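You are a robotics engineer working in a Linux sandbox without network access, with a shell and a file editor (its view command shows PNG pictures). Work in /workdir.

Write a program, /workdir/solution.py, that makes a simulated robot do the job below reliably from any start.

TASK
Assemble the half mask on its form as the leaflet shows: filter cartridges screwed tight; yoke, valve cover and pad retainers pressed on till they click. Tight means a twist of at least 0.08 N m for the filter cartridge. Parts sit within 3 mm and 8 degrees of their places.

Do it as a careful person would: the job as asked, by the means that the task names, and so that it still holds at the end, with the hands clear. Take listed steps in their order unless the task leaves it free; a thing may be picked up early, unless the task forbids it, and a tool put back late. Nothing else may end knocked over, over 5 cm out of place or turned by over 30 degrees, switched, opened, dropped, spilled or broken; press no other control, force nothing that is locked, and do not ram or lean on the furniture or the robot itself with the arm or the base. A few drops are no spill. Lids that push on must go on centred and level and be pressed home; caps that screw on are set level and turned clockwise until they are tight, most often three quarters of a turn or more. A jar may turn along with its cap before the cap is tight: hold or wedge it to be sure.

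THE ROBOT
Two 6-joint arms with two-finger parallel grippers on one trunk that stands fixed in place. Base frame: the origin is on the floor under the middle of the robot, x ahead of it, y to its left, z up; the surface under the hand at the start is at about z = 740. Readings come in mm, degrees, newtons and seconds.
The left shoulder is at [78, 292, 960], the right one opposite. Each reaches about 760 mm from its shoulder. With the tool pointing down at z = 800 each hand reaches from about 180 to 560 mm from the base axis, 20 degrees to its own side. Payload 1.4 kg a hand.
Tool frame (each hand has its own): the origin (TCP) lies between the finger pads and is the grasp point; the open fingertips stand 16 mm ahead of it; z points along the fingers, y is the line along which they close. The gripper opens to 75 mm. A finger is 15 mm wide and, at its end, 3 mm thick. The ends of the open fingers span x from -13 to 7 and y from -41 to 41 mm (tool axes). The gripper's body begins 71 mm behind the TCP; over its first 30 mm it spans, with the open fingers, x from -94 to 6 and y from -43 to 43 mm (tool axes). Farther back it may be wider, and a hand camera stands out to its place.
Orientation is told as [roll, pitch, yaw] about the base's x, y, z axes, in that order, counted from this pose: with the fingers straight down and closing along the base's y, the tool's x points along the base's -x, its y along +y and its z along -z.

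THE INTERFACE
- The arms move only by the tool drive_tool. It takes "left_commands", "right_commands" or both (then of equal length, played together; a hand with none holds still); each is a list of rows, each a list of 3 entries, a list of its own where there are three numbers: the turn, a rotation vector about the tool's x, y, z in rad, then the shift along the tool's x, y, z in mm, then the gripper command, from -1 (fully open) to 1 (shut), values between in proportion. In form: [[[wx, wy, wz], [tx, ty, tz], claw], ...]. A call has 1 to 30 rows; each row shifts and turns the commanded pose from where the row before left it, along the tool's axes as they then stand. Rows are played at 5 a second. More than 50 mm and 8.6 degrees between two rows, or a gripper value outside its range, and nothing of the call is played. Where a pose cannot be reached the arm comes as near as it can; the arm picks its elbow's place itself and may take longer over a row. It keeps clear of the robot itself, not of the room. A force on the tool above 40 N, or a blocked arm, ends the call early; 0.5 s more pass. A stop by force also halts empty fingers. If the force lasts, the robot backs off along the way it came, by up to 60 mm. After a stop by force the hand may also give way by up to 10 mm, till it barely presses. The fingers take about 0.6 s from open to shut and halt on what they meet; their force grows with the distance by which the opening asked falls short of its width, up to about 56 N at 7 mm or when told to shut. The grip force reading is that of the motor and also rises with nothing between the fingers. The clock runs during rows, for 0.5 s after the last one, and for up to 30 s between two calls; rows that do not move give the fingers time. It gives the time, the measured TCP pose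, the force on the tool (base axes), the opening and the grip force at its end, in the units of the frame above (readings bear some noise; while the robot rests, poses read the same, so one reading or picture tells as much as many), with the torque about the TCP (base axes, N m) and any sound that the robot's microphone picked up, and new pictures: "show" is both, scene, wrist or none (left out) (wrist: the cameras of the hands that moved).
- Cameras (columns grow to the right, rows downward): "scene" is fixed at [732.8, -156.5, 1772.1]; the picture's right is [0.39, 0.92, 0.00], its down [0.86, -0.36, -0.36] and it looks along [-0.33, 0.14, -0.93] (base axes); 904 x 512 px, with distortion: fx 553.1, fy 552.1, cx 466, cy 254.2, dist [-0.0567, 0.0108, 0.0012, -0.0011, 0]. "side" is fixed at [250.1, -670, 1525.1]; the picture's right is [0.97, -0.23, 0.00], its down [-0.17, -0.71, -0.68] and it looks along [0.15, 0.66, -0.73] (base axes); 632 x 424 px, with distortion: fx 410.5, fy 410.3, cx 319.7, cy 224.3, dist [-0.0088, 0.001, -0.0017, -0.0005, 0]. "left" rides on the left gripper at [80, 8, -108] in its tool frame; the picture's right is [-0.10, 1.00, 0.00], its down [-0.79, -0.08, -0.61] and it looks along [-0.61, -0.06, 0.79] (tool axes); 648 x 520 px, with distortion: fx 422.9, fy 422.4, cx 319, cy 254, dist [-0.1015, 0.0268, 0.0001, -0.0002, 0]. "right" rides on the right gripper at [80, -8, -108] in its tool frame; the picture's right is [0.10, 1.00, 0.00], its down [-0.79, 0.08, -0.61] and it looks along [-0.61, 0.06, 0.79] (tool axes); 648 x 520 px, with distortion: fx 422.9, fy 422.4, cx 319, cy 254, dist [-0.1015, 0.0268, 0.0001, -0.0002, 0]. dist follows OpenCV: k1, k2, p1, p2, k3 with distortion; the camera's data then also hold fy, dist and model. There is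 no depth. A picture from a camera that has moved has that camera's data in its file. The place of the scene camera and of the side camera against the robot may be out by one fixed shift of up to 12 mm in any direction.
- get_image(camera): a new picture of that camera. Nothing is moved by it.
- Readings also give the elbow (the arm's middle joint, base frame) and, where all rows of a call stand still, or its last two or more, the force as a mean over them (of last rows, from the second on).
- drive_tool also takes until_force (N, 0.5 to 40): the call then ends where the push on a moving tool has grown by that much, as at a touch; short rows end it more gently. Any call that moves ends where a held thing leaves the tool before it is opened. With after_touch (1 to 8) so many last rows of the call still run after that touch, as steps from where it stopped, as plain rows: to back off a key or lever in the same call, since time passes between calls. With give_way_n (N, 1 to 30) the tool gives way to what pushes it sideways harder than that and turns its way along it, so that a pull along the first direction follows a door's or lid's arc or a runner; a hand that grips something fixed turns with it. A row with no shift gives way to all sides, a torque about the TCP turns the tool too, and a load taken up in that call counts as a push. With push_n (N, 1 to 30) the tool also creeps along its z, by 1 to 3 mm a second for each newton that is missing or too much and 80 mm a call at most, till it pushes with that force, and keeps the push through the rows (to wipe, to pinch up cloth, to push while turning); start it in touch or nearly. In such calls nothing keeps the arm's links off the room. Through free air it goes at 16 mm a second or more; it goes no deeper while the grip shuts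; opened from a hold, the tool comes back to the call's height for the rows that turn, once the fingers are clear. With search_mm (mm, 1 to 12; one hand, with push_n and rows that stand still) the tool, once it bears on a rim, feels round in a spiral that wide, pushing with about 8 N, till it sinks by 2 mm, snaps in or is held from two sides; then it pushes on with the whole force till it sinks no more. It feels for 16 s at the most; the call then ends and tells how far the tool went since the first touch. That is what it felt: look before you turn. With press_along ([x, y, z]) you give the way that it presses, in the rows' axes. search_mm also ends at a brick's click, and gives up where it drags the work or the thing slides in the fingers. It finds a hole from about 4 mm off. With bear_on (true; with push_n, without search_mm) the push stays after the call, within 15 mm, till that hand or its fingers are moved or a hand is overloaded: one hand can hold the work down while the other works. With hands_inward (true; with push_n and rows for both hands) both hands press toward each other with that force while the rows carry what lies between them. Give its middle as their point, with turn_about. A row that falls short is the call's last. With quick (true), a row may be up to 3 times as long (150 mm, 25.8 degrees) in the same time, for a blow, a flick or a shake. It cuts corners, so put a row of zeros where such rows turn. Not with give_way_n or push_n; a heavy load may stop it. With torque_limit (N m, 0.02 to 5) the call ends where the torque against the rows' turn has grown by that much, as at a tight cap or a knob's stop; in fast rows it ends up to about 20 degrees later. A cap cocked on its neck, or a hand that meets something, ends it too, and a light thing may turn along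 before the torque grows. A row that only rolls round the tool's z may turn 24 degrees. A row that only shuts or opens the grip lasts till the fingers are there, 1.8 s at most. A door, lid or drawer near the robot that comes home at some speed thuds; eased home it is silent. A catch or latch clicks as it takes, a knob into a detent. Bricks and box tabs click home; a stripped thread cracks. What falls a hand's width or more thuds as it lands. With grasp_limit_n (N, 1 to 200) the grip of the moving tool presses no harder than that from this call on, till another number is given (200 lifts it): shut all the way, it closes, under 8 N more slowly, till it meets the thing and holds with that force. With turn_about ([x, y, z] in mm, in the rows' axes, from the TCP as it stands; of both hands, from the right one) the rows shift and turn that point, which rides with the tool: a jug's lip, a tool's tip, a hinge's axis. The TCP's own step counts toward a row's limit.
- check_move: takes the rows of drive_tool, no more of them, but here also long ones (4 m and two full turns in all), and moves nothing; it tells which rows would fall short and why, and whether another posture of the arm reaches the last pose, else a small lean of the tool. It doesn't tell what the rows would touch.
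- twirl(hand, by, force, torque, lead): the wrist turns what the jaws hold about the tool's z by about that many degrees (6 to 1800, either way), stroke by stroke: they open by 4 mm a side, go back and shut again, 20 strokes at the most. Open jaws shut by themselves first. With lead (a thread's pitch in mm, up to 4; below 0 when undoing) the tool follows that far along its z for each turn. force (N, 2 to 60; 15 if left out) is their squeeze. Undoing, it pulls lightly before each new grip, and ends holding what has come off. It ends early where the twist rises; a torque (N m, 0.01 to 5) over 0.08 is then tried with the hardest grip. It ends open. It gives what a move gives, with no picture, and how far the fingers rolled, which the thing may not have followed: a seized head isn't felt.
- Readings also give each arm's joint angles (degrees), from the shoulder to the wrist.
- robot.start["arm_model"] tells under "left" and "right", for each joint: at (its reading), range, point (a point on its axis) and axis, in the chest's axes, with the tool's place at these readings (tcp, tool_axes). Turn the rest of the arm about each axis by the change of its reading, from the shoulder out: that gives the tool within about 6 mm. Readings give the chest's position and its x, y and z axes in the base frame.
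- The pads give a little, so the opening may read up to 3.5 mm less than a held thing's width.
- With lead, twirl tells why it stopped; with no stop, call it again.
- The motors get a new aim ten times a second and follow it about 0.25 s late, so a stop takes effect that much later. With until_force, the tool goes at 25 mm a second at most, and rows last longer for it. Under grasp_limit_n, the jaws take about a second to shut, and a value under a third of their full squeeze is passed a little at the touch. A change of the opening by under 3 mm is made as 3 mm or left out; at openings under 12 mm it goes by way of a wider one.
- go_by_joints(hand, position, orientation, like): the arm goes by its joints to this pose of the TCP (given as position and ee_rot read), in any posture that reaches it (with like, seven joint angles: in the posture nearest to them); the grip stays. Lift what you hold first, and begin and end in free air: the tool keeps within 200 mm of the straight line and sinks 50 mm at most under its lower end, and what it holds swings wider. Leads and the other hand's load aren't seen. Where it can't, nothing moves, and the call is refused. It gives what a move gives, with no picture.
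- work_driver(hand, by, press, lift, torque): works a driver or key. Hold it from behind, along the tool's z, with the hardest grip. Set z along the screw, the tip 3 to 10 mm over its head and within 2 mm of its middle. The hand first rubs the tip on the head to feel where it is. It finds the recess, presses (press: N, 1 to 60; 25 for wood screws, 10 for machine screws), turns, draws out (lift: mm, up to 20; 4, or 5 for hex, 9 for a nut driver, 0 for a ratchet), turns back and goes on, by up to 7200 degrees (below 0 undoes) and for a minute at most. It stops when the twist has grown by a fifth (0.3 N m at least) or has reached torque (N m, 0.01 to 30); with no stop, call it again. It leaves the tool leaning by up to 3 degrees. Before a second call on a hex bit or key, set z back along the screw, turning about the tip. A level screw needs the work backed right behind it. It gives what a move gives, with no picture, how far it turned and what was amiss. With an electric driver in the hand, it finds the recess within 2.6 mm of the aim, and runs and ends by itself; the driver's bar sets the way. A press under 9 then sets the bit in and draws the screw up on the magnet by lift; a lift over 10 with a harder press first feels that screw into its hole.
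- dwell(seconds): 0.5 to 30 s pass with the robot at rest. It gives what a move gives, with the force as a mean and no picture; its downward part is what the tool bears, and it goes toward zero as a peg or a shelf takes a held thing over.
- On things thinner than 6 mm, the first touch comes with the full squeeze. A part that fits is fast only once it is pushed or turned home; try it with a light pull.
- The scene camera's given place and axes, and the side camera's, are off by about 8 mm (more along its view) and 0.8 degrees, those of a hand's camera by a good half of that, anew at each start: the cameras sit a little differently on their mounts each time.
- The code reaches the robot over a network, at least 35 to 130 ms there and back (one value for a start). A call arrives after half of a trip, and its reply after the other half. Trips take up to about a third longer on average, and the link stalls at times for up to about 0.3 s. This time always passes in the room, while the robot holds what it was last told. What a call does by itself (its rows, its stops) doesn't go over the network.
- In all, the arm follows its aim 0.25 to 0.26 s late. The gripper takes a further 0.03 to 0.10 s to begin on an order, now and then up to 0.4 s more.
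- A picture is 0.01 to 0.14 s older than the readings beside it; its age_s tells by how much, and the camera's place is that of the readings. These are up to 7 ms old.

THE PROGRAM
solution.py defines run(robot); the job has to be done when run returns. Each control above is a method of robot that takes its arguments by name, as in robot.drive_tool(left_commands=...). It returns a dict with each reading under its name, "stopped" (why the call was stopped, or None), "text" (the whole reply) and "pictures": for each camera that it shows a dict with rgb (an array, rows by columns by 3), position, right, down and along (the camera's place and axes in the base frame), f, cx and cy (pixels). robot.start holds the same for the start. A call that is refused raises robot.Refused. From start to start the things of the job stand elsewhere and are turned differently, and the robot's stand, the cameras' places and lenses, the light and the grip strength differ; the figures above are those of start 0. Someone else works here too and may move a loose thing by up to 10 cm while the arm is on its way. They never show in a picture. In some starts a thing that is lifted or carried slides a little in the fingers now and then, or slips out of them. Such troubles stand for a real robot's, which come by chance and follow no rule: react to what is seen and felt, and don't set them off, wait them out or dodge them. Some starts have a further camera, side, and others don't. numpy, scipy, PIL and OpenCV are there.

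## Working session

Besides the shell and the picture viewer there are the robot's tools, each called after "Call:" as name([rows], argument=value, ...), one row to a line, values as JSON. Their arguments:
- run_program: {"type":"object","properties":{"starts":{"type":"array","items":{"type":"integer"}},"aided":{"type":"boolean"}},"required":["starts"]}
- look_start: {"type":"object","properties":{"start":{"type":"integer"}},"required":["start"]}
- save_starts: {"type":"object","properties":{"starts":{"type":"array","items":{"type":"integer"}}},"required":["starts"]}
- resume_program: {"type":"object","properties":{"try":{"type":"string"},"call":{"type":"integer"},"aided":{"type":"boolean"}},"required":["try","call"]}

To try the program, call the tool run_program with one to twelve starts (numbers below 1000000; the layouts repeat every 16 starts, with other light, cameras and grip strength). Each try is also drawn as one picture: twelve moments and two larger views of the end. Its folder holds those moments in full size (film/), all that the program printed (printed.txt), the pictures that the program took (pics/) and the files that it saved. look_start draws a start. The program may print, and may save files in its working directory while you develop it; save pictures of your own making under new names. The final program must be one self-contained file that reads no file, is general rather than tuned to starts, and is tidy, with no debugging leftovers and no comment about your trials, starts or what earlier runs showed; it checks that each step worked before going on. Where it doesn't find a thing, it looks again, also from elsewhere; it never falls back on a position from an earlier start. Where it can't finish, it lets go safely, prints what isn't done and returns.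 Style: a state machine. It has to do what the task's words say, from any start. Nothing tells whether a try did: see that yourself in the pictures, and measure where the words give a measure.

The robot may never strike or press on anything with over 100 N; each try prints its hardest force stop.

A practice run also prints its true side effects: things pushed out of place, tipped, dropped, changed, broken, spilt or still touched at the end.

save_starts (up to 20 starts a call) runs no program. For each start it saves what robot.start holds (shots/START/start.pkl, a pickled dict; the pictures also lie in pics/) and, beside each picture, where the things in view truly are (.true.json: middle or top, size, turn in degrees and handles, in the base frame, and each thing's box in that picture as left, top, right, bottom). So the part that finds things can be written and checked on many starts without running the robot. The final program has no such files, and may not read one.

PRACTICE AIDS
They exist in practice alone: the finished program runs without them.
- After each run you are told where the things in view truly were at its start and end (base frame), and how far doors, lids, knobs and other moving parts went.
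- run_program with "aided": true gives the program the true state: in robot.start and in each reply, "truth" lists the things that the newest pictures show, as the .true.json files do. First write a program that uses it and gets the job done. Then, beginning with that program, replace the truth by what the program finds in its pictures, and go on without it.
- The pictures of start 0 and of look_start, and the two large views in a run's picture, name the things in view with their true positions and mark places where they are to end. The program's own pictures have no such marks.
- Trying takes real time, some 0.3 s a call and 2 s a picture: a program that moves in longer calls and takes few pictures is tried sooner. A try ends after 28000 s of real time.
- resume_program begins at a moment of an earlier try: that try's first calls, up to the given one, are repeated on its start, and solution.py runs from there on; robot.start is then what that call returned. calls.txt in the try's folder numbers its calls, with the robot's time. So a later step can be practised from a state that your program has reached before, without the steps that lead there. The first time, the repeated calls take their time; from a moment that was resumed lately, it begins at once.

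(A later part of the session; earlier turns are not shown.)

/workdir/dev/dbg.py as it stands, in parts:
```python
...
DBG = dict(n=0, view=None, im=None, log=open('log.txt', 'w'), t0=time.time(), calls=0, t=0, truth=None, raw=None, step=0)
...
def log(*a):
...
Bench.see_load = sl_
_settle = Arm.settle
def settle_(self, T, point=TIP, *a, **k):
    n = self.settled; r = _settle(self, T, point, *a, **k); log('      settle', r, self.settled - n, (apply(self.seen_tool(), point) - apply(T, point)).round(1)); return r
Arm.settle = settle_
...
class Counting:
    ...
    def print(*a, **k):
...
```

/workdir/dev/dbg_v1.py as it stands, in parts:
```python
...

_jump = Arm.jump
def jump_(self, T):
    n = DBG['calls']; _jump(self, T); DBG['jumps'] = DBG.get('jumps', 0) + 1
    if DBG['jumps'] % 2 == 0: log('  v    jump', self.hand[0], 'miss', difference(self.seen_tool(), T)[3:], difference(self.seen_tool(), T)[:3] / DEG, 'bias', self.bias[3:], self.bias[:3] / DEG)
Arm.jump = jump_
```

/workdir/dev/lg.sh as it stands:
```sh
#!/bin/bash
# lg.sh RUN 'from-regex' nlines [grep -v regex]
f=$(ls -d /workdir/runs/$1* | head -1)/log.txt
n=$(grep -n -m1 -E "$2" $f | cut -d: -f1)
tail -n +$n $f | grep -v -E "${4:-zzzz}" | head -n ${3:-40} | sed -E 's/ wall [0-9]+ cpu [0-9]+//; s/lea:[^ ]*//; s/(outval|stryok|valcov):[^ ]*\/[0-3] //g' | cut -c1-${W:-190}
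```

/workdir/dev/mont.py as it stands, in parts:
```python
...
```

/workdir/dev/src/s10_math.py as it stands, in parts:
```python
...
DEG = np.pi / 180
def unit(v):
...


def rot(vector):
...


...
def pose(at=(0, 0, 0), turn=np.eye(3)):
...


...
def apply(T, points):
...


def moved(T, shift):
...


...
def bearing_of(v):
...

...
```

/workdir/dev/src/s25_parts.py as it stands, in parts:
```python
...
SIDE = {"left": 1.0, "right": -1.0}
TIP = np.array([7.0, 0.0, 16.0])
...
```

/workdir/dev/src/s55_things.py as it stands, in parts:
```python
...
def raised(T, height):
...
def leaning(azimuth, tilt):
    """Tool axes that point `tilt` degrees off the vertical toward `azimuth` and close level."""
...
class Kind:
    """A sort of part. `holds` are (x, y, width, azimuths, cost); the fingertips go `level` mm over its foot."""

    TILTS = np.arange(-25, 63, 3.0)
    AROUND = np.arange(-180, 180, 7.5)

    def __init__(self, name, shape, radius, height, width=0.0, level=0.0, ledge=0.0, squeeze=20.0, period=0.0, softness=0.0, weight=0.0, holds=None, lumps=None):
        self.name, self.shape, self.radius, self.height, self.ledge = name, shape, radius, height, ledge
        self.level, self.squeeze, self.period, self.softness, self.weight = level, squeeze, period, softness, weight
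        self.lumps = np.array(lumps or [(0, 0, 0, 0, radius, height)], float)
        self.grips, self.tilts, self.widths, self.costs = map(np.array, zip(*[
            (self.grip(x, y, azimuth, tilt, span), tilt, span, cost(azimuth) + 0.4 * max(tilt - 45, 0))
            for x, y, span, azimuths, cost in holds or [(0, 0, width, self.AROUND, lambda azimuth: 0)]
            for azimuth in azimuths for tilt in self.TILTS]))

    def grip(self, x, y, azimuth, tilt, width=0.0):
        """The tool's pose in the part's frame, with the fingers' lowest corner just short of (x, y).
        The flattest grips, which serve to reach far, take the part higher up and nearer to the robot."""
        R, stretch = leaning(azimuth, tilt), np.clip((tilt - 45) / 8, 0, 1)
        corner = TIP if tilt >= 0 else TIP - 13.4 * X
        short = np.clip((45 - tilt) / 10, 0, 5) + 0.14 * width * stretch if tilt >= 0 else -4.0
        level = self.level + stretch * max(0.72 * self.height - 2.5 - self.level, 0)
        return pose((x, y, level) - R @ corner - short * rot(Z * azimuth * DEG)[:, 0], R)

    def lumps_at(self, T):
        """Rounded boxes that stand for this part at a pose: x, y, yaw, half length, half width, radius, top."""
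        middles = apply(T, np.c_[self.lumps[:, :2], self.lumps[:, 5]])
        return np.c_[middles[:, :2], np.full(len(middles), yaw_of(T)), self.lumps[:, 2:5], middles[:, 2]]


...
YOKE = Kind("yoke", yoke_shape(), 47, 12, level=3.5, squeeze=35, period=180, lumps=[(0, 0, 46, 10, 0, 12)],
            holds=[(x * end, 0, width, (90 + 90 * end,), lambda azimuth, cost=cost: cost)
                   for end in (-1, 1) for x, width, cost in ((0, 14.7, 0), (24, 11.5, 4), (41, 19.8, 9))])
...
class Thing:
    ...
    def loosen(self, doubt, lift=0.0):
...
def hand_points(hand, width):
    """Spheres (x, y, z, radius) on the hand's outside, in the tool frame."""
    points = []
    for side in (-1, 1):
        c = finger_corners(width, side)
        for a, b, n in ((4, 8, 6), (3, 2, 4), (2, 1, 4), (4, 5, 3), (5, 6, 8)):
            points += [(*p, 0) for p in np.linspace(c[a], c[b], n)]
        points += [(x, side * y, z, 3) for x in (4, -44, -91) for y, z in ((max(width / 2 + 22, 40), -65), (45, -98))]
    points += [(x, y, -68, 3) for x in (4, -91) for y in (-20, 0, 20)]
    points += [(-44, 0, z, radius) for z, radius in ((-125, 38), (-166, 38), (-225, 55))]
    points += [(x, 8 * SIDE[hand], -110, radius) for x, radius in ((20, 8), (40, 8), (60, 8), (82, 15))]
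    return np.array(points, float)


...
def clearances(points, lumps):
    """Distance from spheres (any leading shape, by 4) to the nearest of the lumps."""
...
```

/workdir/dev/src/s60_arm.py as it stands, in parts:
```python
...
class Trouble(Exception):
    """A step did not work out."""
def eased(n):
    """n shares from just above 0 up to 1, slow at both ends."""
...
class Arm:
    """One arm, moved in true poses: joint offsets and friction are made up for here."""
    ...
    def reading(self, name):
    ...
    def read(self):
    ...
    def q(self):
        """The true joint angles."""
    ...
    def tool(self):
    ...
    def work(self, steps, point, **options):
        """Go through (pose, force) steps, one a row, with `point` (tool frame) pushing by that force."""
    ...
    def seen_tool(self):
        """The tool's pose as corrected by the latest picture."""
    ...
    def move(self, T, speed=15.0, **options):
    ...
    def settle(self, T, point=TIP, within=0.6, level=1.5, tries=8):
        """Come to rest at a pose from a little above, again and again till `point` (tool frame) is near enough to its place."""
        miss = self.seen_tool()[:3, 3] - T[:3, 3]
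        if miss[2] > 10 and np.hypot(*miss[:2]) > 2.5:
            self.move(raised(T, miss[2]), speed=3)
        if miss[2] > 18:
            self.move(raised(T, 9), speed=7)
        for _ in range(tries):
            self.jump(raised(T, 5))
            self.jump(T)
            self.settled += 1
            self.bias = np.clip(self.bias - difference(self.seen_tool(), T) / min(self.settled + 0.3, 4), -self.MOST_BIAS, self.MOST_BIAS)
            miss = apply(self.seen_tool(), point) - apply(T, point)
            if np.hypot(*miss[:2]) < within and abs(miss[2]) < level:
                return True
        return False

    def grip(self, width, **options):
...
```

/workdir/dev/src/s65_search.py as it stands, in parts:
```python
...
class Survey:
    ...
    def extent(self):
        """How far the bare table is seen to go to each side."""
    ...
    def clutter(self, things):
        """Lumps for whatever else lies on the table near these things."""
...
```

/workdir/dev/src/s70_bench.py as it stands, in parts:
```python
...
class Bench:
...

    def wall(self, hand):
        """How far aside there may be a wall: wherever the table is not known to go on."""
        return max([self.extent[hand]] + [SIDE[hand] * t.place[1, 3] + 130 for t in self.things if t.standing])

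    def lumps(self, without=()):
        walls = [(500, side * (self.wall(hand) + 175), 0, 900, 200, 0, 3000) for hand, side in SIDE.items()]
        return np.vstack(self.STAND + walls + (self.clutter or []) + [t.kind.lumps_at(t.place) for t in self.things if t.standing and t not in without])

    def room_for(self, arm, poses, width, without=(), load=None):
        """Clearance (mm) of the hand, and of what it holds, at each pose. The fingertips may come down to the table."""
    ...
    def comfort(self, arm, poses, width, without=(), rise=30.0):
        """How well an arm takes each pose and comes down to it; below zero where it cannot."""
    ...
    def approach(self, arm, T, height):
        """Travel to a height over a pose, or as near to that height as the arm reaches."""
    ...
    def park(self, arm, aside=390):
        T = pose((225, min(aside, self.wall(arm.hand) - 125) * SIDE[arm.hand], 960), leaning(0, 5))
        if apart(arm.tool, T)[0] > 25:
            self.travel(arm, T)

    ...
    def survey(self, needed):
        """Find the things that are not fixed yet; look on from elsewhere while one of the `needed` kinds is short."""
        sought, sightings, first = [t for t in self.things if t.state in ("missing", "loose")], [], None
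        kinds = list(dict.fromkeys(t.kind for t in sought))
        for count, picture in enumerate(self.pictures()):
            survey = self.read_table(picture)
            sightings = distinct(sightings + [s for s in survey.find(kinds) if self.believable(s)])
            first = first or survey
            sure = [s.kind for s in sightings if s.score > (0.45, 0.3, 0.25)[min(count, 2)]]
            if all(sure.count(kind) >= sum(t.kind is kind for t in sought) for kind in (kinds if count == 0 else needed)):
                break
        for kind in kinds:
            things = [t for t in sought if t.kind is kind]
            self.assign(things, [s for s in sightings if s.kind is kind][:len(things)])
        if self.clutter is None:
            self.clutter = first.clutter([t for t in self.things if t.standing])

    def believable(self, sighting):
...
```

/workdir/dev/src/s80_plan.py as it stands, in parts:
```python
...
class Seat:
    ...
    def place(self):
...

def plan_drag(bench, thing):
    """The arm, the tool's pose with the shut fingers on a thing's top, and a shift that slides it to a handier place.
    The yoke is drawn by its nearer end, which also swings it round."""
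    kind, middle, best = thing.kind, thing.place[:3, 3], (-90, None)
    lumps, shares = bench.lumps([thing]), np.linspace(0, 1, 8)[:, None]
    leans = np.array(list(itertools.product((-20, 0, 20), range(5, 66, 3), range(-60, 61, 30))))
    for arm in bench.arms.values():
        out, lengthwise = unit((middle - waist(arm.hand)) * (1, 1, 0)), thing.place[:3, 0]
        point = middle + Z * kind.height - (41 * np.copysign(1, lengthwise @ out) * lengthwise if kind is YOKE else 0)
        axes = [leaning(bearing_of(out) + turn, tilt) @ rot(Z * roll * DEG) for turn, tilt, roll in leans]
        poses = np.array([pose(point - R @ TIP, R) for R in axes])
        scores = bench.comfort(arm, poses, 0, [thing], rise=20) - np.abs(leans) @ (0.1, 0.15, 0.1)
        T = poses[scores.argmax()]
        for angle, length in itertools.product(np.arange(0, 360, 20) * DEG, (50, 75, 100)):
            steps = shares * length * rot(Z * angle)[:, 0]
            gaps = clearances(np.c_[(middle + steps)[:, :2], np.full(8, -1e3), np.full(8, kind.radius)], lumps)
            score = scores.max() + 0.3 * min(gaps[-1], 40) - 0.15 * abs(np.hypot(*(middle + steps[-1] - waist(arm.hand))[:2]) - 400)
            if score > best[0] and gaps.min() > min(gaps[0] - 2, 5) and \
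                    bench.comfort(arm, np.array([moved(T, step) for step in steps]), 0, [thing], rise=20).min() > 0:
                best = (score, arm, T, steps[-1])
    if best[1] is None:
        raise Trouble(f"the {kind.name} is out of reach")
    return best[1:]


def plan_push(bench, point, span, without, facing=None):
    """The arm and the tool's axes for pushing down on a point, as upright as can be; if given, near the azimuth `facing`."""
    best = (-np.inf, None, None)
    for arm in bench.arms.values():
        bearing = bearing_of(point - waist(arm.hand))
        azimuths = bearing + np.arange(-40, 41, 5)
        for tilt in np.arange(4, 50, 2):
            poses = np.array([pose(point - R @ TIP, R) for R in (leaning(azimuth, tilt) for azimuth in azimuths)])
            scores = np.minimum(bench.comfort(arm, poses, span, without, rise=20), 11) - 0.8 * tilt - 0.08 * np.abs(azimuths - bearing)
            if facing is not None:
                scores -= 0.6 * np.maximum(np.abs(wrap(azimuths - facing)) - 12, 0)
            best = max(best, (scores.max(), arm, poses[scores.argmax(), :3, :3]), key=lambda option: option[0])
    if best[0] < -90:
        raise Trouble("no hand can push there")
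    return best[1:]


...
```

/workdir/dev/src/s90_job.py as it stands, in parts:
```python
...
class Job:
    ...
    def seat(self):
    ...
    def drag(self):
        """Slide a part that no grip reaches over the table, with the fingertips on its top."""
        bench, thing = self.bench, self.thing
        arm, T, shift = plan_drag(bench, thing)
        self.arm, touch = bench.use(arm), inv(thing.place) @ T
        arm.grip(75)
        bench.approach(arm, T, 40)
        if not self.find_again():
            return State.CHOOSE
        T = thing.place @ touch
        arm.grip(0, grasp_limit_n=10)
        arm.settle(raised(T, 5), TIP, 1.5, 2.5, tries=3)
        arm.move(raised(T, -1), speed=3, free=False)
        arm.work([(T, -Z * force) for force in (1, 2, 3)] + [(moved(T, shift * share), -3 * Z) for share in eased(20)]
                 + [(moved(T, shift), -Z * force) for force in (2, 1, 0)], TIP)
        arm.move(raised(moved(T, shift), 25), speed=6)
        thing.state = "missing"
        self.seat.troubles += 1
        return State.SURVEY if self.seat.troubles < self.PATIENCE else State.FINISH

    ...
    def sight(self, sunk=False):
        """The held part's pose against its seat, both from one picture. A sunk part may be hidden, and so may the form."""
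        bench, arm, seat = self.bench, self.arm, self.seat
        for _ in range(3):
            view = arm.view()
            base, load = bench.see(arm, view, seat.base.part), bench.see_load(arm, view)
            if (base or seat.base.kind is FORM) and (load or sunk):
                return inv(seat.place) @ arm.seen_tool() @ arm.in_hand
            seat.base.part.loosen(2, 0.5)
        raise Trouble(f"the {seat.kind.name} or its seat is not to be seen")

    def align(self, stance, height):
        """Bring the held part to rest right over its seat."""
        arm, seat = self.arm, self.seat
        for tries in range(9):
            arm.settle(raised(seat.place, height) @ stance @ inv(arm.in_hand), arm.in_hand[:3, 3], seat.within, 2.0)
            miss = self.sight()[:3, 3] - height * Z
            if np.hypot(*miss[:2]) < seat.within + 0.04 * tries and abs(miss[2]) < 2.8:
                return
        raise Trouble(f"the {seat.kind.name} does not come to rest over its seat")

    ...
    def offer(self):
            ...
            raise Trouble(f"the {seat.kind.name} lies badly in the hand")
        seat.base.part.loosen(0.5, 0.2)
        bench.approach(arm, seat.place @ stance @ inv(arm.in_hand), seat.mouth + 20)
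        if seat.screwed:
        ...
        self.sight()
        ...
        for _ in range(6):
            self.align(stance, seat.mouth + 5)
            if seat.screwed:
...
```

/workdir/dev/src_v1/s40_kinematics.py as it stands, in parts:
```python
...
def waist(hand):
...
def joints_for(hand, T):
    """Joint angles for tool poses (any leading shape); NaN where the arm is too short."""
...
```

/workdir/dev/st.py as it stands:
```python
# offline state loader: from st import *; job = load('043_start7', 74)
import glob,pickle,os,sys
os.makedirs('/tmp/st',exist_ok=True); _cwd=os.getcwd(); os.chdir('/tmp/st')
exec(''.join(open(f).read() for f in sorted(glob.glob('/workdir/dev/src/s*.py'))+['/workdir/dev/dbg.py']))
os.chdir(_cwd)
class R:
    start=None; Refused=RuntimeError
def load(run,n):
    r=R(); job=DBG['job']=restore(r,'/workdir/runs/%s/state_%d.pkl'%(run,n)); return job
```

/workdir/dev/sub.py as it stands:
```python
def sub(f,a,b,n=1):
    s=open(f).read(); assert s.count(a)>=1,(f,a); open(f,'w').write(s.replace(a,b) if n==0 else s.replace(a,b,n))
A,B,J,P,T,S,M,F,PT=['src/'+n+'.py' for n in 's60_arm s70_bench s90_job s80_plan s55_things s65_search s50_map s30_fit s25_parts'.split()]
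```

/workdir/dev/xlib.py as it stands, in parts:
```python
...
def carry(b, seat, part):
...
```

```bash
cd /workdir/dev; sed -i 's|f=$(ls -d /workdir/runs/$1\* \| head -1)/log.txt|f=/workdir/runs/$1/log.txt|' lg.sh; ./lg.sh 047_start1 'CHOOSE yoke' 50 'reply|grip \[' | sed -E 's/\| .*(stryok:[^ ]*).*/\1/; s/things.*(yoke [^|]*).*/\1/; s/\| .*//' | cut -c1-150; python - <<'E'
import pickle,glob
for f in sorted(glob.glob('/workdir/runs/047_start1/v*.pkl'))[12:]:
    d=pickle.load(open(f,'rb')); print(f[-7:-4],d['call'],[(t['centre'],t['yaw']) for t in d['truth'] if 'yoke' in t['name']],end='; ')
E
```

```text
== c55 t108 CHOOSE yoke left 
== c55 t108 DRAG yoke left 
    v015 see yoke OK s 0.80 n 309 sur 1.3 at [618.8 231.3 741.3] 86.8 drift [ 0.4 -0.3  1.3]
      settle True 1 [0.2 0.  0.9]
      work 26 [-0. -0. -0.] F [-0.8, 1.1, 0.0] T [-0.02, -0.09, -0.05] az -10 None
== c66 t143 SURVEY yoke left 
  yoke loo 378,-57 
== c71 t157 CHOOSE yoke left stryok:232,130,936/-91/13
  plan yoke [378.3  -57.21] 12.7 right tilt 29.0 w 14.7 spot None
== c72 t163 FETCH yoke right stryok:232,130,936/-91/13
    v016 see yoke FAIL s 0.38 n 285 sur 3.5 at [378.3 -57.2 741.3] -159.7 drift [0. 0. 0.]
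!! FETCH: the yoke is not where it was
== c76 t173 RECOVER yoke right stryok:237,320,936/-91/14
== c78 t187 SURVEY yoke right stryok:237,320,936/-91/14
  yoke loo 374,-53 
== c83 t202 CHOOSE yoke right stryok:231,130,936/-92/13
  plan yoke [374.75 -53.67] 12.8 right tilt 29.0 w 14.7 spot None
== c84 t208 FETCH yoke right stryok:231,130,936/-92/13
    v017 see yoke FAIL s 0.36 n 285 sur 3.4 at [374.8 -53.7 741.3] -159.7 drift [0. 0. 0.]
!! FETCH: the yoke is not where it was
== c88 t218 RECOVER yoke right 
== c90 t231 SURVEY yoke right 
  yoke loo 217,361 
== c95 t246 CHOOSE yoke right 
== c95 t246 DRAG yoke right 
    v018 see yoke OK s 0.70 n 258 sur 3.2 at [216.  381.7 741.8] 74.0 drift [ 0.1 -0.6  0. ]
== c99 t257 CHOOSE yoke left 
== c99 t257 DRAG yoke left 
    v019 see yoke OK s 0.73 n 285 sur 0.3 at [215.7 382.7 741.8] 74.1 drift [ 0.  -0.1  0. ]
      settle True 1 [ 0.7 -0.3  0.1]
      work 26 [-0. -0. -0.] F [-0.2, 1.3, -0.8] T [-0.01, -0.02, -0.02] az -32 None
== c109 t285 SURVEY yoke left 
  yoke loo 221,384 
== c118 t308 CHOOSE yoke left 
  plan yoke [221.19 384.94] 8.7 left tilt 2.0 w 14.7 spot [380.  30.]
== c118 t308 FETCH yoke left 
  t=318 c120 STOPPED stopped in row 24 (left hand): the arm was blocked; the commanded pose is now the measured one
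!! FETCH: the arm was stopped: stopped in row 24 (left hand): the arm was blocked; the commanded pose is now the measured one
== c120 t318 RECOVER yoke left 
== c122 t323 SURVEY yoke left 
  yoke loo 221,384 
== c125 t331 CHOOSE yoke left 
  plan yoke [221.19 384.94] 8.7 left tilt 2.0 w 14.7 spot [380.  30.]
== c125 t331 FETCH yoke left 
  t=341 c127 STOPPED stopped in row 29 (left hand): the arm was blocked; the commanded pose is now the measured one
!! FETCH: the arm was stopped: stopped in row 29 (left hand): the arm was blocked; the commanded pose is now the measured one
== c127 t341 RECOVER yoke left 
== c129 t346 SURVEY yoke left 
  yoke loo 221,384 
== c132 t353 CHOOSE yoke left 
012 49 [([624.0, 222.0, 746.0], -95.0)]; 013 51 [([624.0, 222.0, 746.0], -95.0)]; 014 55 [([624.0, 222.0, 746.0], -95.0)]; 015 58 [([624.0, 222.0, 746.0], -95.0)]; 016 76 [([237.0, 320.0, 936.0], -91.0)]; 017 88 [([226.0, 381.0, 746.0], -107.0)]; 018 99 [([226.0, 381.0, 746.0], -107.0)]; 019 102 [([226.0, 381.0, 746.0], -107.0)]; 020 118 [([225.0, 381.0, 746.0], -95.0)]; 
```

```bash
cd /workdir/dev; ls /workdir/runs/047_start1/film | tr '\n' ' '; python - <<'E'
from st import *
j=load('047_start1',118); b=j.bench; a=j.arm; th=j.thing; k=th.kind
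g=th.place@k.grips[j.carry.grip]
for h in (0,20,53):
    T=raised(g,h); print(h,T[:3,3],joints_for('left',T),'cam',apply(T,[82,8,-110]), b.room_for(a,T[None],38,[th]))
j=load('047_start1',120); a=j.bench.arms['left']; print('stopped at',a.tool[:3,3],a.q,'cam',apply(a.tool,[82,8,-110]),a.readings.get('left_force'),a.readings['text'][:400])
j=load('047_start1',127); a=j.bench.arms['left']; print('stopped at',a.tool[:3,3],a.q,'cam',apply(a.tool,[82,8,-110]),a.readings.get('left_force'))
E
```

```text
00_0s.png 01_24s.png 02_49s.png 03_72s.png 04_102s.png 05_131s.png 06_148s.png 07_184s.png 08_228s.png 09_274s.png 10_318s.png 11_364s.png 0 [221.27 387.07 761.49] [-37.6   11.48 150.98  16.27  91.54  50.38] cam [210.28 301.61 868.56] [5.14]
20 [221.27 387.07 781.49] [-37.6    6.28 149.65  22.8   91.54  50.38] cam [210.28 301.61 888.56] [9.08]
53 [221.27 387.07 814.49] [-37.6   -1.04 146.49  33.28  91.54  50.38] cam [210.28 301.61 921.56] [9.81]
stopped at [218.85 385.09 823.57] [-37.41  -3.56 146.14  36.    91.64  49.98] cam [206.9  299.43 930.37] [0.8, 0.1, -0.2] t: 318.5
left_position: [223.5, 387.7, 821.1]
left_ee_rot: [-0.3, -3.8, 83.1]
left_force: [0.8, 0.1, -0.2]
left_wrist_torque: [0.02, 0.03, 0.01]
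left_grip_width: 37.4
left_finger_force: 0.0
left_joint angles: [-35.9, -2.9, 0.0, 145.9, 34.2, 92.6, 47.2]
left_elbow: [65.0, 304.2, 1223.9]
right_position: [222.2, -391.2, 958.2]
right_ee_rot: [0.9, -3.4, 1.1]
right_force: [0.2, 0.3, -0.5]
right_wrist_t
stopped at [214.24 383.22 832.35] [-37.92  -5.77 145.66  39.15  91.54  49.8 ] cam [203.36 298.18 939.76] [0.8, 0.1, -0.9]
```

View /workdir/runs/047_start1/film.png

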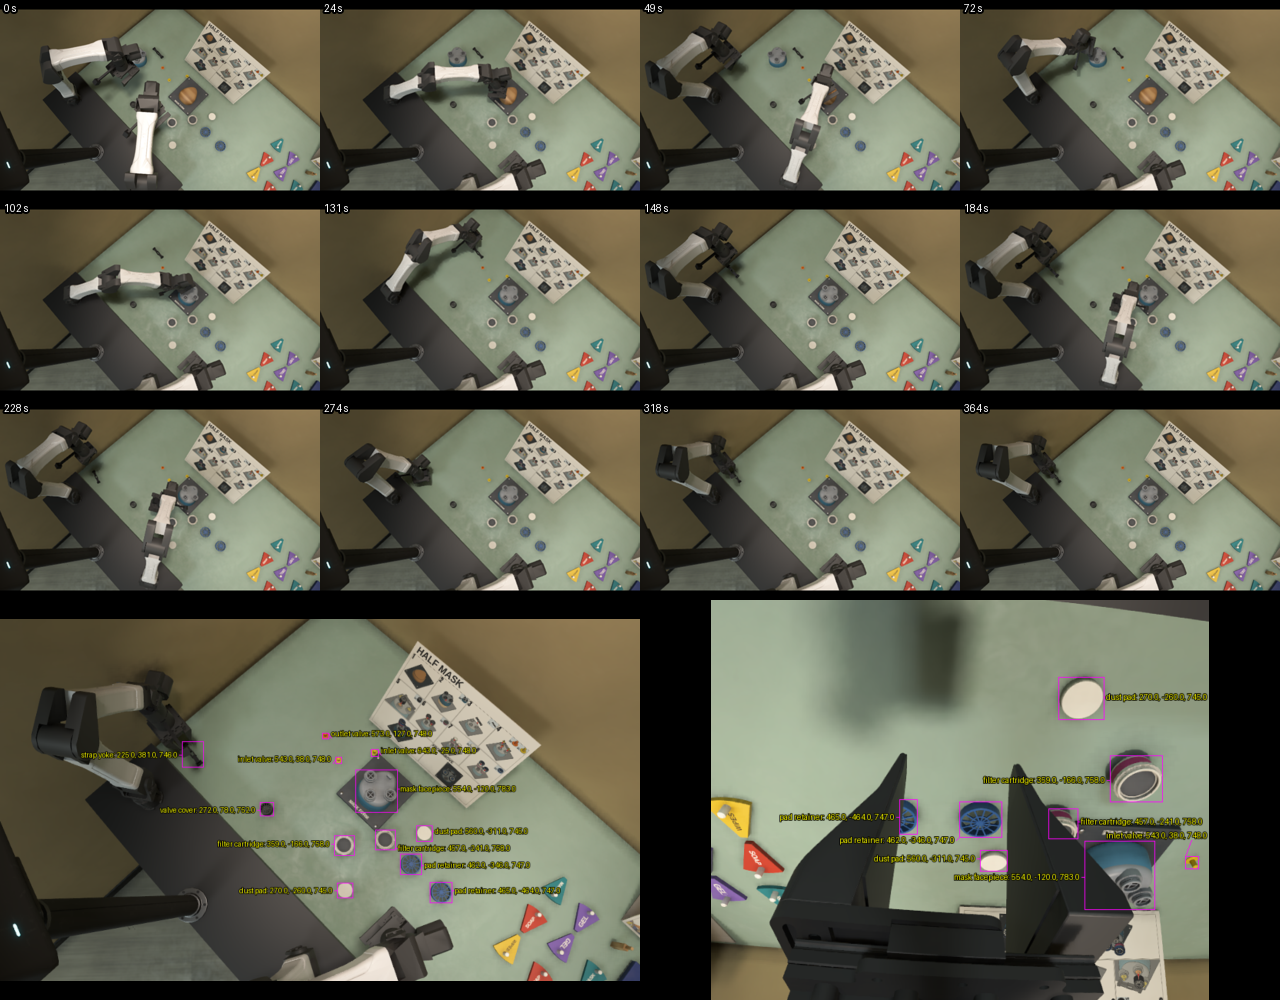

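```bash
cd /workdir/dev; python - <<'E'
from sub import *
s=open(P).read(); a=s.index("def plan_drag"); b=s.index("def plan_push(")
s=s[:a]+'''def plan_drag(bench, thing):
    """The arm, the tool's pose with the shut fingertips just behind a thing, and the shift by which they draw it to a handier place.
    The yoke is drawn by its nearer end, which also swings it round."""
    kind, middle, options = thing.kind, thing.place[:3, 3], []
    lumps, shares = bench.lumps([thing]), np.linspace(0, 1, 8)[:, None]
    for arm, angle, length in itertools.product(bench.arms.values(), np.arange(0, 360, 20), (45, 75)):
        way = rot(Z * angle * DEG)[:, 0]
        gaps = clearances(np.c_[(middle + shares * length * way)[:, :2], np.full(8, -1e3), np.full(8, kind.radius)], lumps)
        if gaps.min() > min(gaps[0] - 2, 5):
            options.append((0.3 * min(gaps[-1], 30) - 0.15 * abs(np.hypot(*(middle + length * way - waist(arm.hand))[:2]) - 400), arm, way, length))
    leans = np.array(list(itertools.product((-20, 0, 20), range(5, 66, 3), range(-60, 61, 30))))
    for _, arm, way, length in sorted(options, key=lambda option: -option[0])[:14]:
        out, lengthwise = middle - waist(arm.hand), thing.place[:3, 0]
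        anchor, half = (middle - 25 * np.copysign(1, lengthwise @ out) * lengthwise, 10) if kind is YOKE else (middle, kind.radius)
        axes = [leaning(bearing_of(out) + turn, tilt) @ rot(Z * roll * DEG) for turn, tilt, roll in leans]
        for behind in np.arange(7, 45, 6):
            poses = np.array([pose(anchor - (half + behind) * way + 4 * Z - R @ TIP, R) for R in axes])
            scores = bench.comfort(arm, poses, 0, rise=20) - np.abs(leans) @ (0.1, 0.15, 0.1)
            T, shift = poses[scores.argmax()], (behind + length) * way
            if scores.max() > -90 and bench.comfort(arm, np.array([moved(T, step) for step in shares * shift]), 0, [thing], rise=20).min() > 0:
                return arm, T, shift
    raise Trouble(f"the {kind.name} is out of reach")


'''+s[b:]
open(P,'w').write(s)
sub(J,'''        """Slide a part that no grip reaches over the table, with the fingertips on its top."""''','''        """Draw a part that no grip reaches over the table, with the shut fingertips behind it."""''')
sub(J,'''        arm.settle(raised(T, 5), TIP, 1.5, 2.5, tries=3)
        arm.move(raised(T, -1), speed=3, free=False)
        arm.work([(T, -Z * force) for force in (1, 2, 3)] + [(moved(T, shift * share), -3 * Z) for share in eased(20)]
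                 + [(moved(T, shift), -Z * force) for force in (2, 1, 0)], TIP)
        arm.move(raised(moved(T, shift), 25), speed=6)
''','''        arm.settle(raised(T, thing.kind.height + 2), TIP, 1.5, 2.5, tries=3)
        for goal, speed in ((T, 3), (moved(T, shift), 5), (moved(T, shift - 8 * unit(shift)), 3)):
            arm.move(goal, speed, free=False)
        arm.move(raised(arm.seen_tool(), 25), speed=6)
''')
sub(J,"        bench.approach(arm, T, 40)\n","        bench.approach(arm, T, thing.kind.height + 35)\n")
sub(T,"TILTS = np.arange(-25, 63, 3.0)","TILTS = np.r_[np.arange(-25, 45, 3.0), np.arange(46.5, 61, 1.5)]")
sub(T,"0.14 * width * stretch","0.18 * width * stretch")
sub(T,"for a, b, n in ((4, 8, 6),","for a, b, n in ((4, 8, 10),")
# walls only from the first layout
sub(B,'''    def wall(self, hand):
        """How far aside there may be a wall: wherever the table is not known to go on."""
        return max([self.extent[hand]] + [SIDE[hand] * t.place[1, 3] + 130 for t in self.things if t.standing])

    def lumps(self, without=()):
        walls = [(500, side * (self.wall(hand) + 175)''','''    def lumps(self, without=()):
        """All obstacles. There may be a wall wherever the table is not known to go on."""
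        walls = [(500, side * (self.extent[hand] + 175)''')
sub(B,"self.wall(arm.hand) - 125","self.extent[arm.hand] - 125")
sub(B,'''            self.clutter = first.clutter([t for t in self.things if t.standing])
''','''            standing = [t for t in self.things if t.standing]
            self.clutter = first.clutter(standing)
            self.extent = {hand: max([far] + [SIDE[hand] * t.place[1, 3] + 130 for t in standing]) for hand, far in self.extent.items()}
''')
# caught cartridge
sub(A,"""            if np.hypot(*miss[:2]) < within and abs(miss[2]) < level:
                return True
        return False
""","""            if np.hypot(*miss[:2]) < within and abs(miss[2]) < level or miss[2] < -7:
                return
""")
sub(J,"seat.base.part.loosen(2, 0.5)\n        raise","seat.base.part.loosen(2, 3 if seat.screwed else 0.5)\n        raise")
sub(J,'''        """Bring the held part to rest right over its seat."""''','''        """Bring the held part to rest right over its seat. A cartridge that its thread has caught meanwhile stays there."""''')
sub(J,'''            miss = self.sight()[:3, 3] - height * Z
''','''            miss = self.sight()[:3, 3] - height * Z
            if seat.screwed and miss[2] < seat.mouth - height:
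                return arm.move(raised(arm.seen_tool(), -12), speed=3, free=False)
''')
sub(J,"self.align(stance, seat.mouth + 5)","self.align(stance, seat.mouth + (7.5 if seat.screwed else 5))")
sub('dbg.py',"log('      settle', r, self.settled - n,","log('      settle', self.settled - n,")
sub('dbg.py',"_settle = Arm.settle","""_jump = Arm.jump
def jump_(self, T):
    try: _jump(self, T)
    finally:
        d = (self.seen_tool() - T)[:3, 3]; DBG.setdefault('jumps', open('jumps.txt', 'w') if 'jumps' not in DBG else None)
        print(DBG['calls'], self.hand, self.settled, *T[:3, 3].round(1), *d.round(2), *self.bias[3:].round(2), *self.q.round(2), self.load.kind.weight if self.load else -1, file=DBG['jumps'], flush=True)
        if np.abs(d).max() > 6: log('      jump miss', d.round(1), 'F', self.reading('force'))
Arm.jump = jump_
_settle = Arm.settle""")
E
(python pl.py 1 15 > /tmp/pl1.txt 2>&1 &  python pl.py 4 > /tmp/pl2.txt 2>&1; wait); cat /tmp/pl1.txt /tmp/pl2.txt | cut -c1-400;  f=/workdir/runs/047_start15/log.txt; n=$(grep -n -m1 '!! FETCH' $f | cut -d: -f1); sed -n "$((n+3)),$((n+24))p" $f | sed -E 's/ wall [0-9]+ cpu [0-9]+//; s/\| .*//' | cut -c1-150; python vv.py 047_start15 62 63
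```

```text
1 form 540,-109 | DRAG left q[ 5. 69. 48. 33. 89. -3.] [-88.   0.   0.] | yoke(624,222/-95 r569) -99 | inlet va(643,-25/0 r644) 12 t44 stage | 5s
15 form 549,-22 | yoke(370,209/169 r323) 9 t29 | inlet va(733,323/0 r673) 21 t49 stage | valve co(678,16/0 r680) 14 t52 stage | cartridg(744,-292/0 r684) 17 t52 stage | 6s
4 form 543,-17 | DRAG left q[ -8.  84.  37.   5.  70. -74.] [-94. -34.   0.] | yoke(757,355/-67 r699) -99 | retainer(774,-307/0 r714) 10 t54 stage | 7s
== c289 t461 SURVEY valve cover left 
  things form fix 551,-35 
== c295 t478 CHOOSE valve cover left 
  plan valve cover [677.69  -3.76] 5.4 left tilt 56.0 w 38 spot [380. -30.]
== c296 t484 FETCH valve cover left 
    v064 see valve cover OK s 0.85 n 128 sur 0.7 at [677.7  -3.3 739.7] 0.0 drift [ 0.2 -0.2  0.7]
      settle True 1 [ 0.2 -0.   1.3]
    v065 see valve cover OK s 0.82 n 154 sur 0.8 at [677.4  -4.1 739.7] 0.0 drift [0.5 0.9 0.1]
      settle False 4 [2.4 2.  3.6]
    v066 see valve cover OK s 0.89 n 36 sur 0.8 at [677.4  -4.1 739.7] 0.0 drift [1.5 1.4 1. ]
      settle False 4 [2.9 2.2 3.3]
    v067 see valve cover OK s 0.85 n 38 sur 0.9 at [677.4  -4.1 739.7] 0.0 drift [1.4 1.7 0.8]
      settle False 4 [2.9 2.7 2.4]
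    v068 see valve cover OK s 0.90 n 37 sur 0.9 at [677.4  -4.1 739.7] 0.0 drift [1.6 1.7 0.8]
      settle False 4 [3.2 2.5 2.7]
    v069 see valve cover OK s 0.90 n 62 sur 0.9 at [677.4  -4.1 739.7] 0.0 drift [1.4 1.6 0.7]
      relax [] moved [ 0.7  0.4 -0.9]
      grip [0] moved [-2.  -2.2 -3.5]
    v070 load valve cover OK s 0.95 n 59 sur 2.5 moved [-4.1  0.2 -2.7] [-0.3 -0.6  0.4] w 36.0
== c344 t532 STAGE valve cover left 
    v071 load valve cover OK s 0.89 n 59 sur 0.5 moved [-0.3  0.1  0. ] [-0.2 -0.7  0.3] w 36.0
    v072 see valve cover OK s 0.78 n 164 sur 0.6 at [381.2 -34.1 739.9] 0.0 drift [ 0.   0.3 -0.4]
```

View /tmp/v.png

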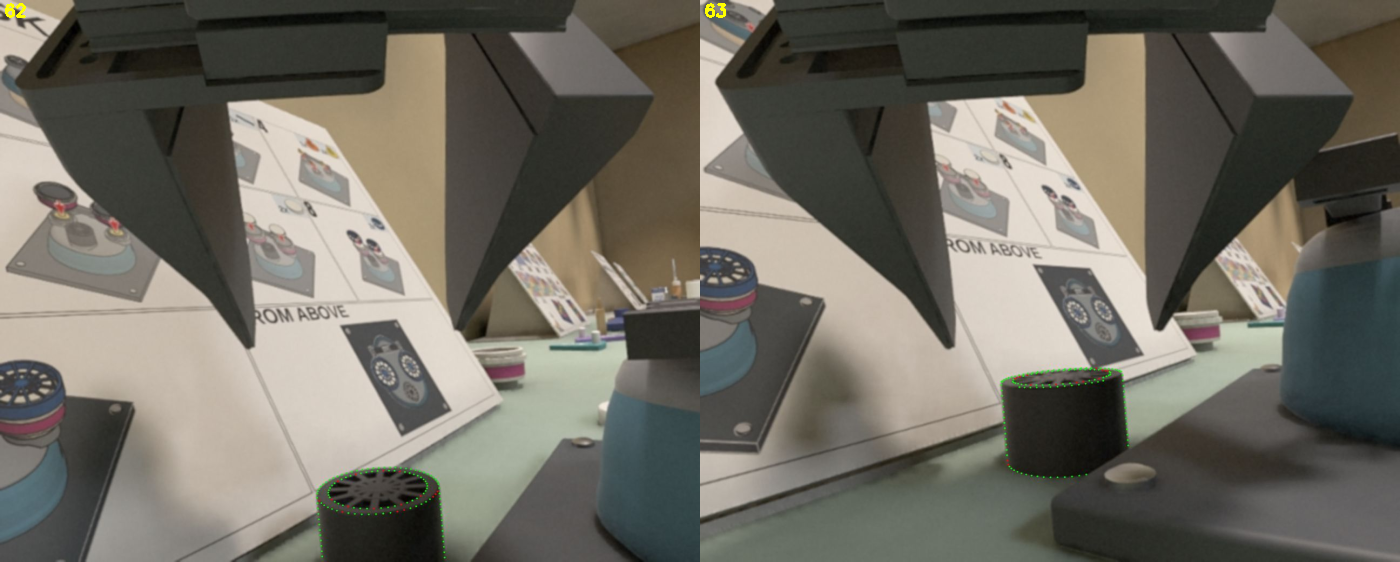

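```bash
cd /workdir/dev; cat cfg.py; wc -l src/*; cat build.sh
```

```text
STOP_AFTER = lambda job: sum(s.troubles for s in job.seats) > 6
    85 src/s10_math.py
   129 src/s20_shape.py
   159 src/s25_parts.py
   187 src/s30_fit.py
    54 src/s40_kinematics.py
    77 src/s50_map.py
   123 src/s55_things.py
   270 src/s60_arm.py
   158 src/s65_search.py
   280 src/s70_bench.py
   168 src/s80_plan.py
   368 src/s90_job.py
  2058 total
#!/bin/bash
# usage: build.sh extra.py ...   (concatenates src + extras)
cd /workdir/dev; cat src/s*.py "$@" > ../solution.py; python -c "import ast;ast.parse(open('/workdir/solution.py').read())"
```

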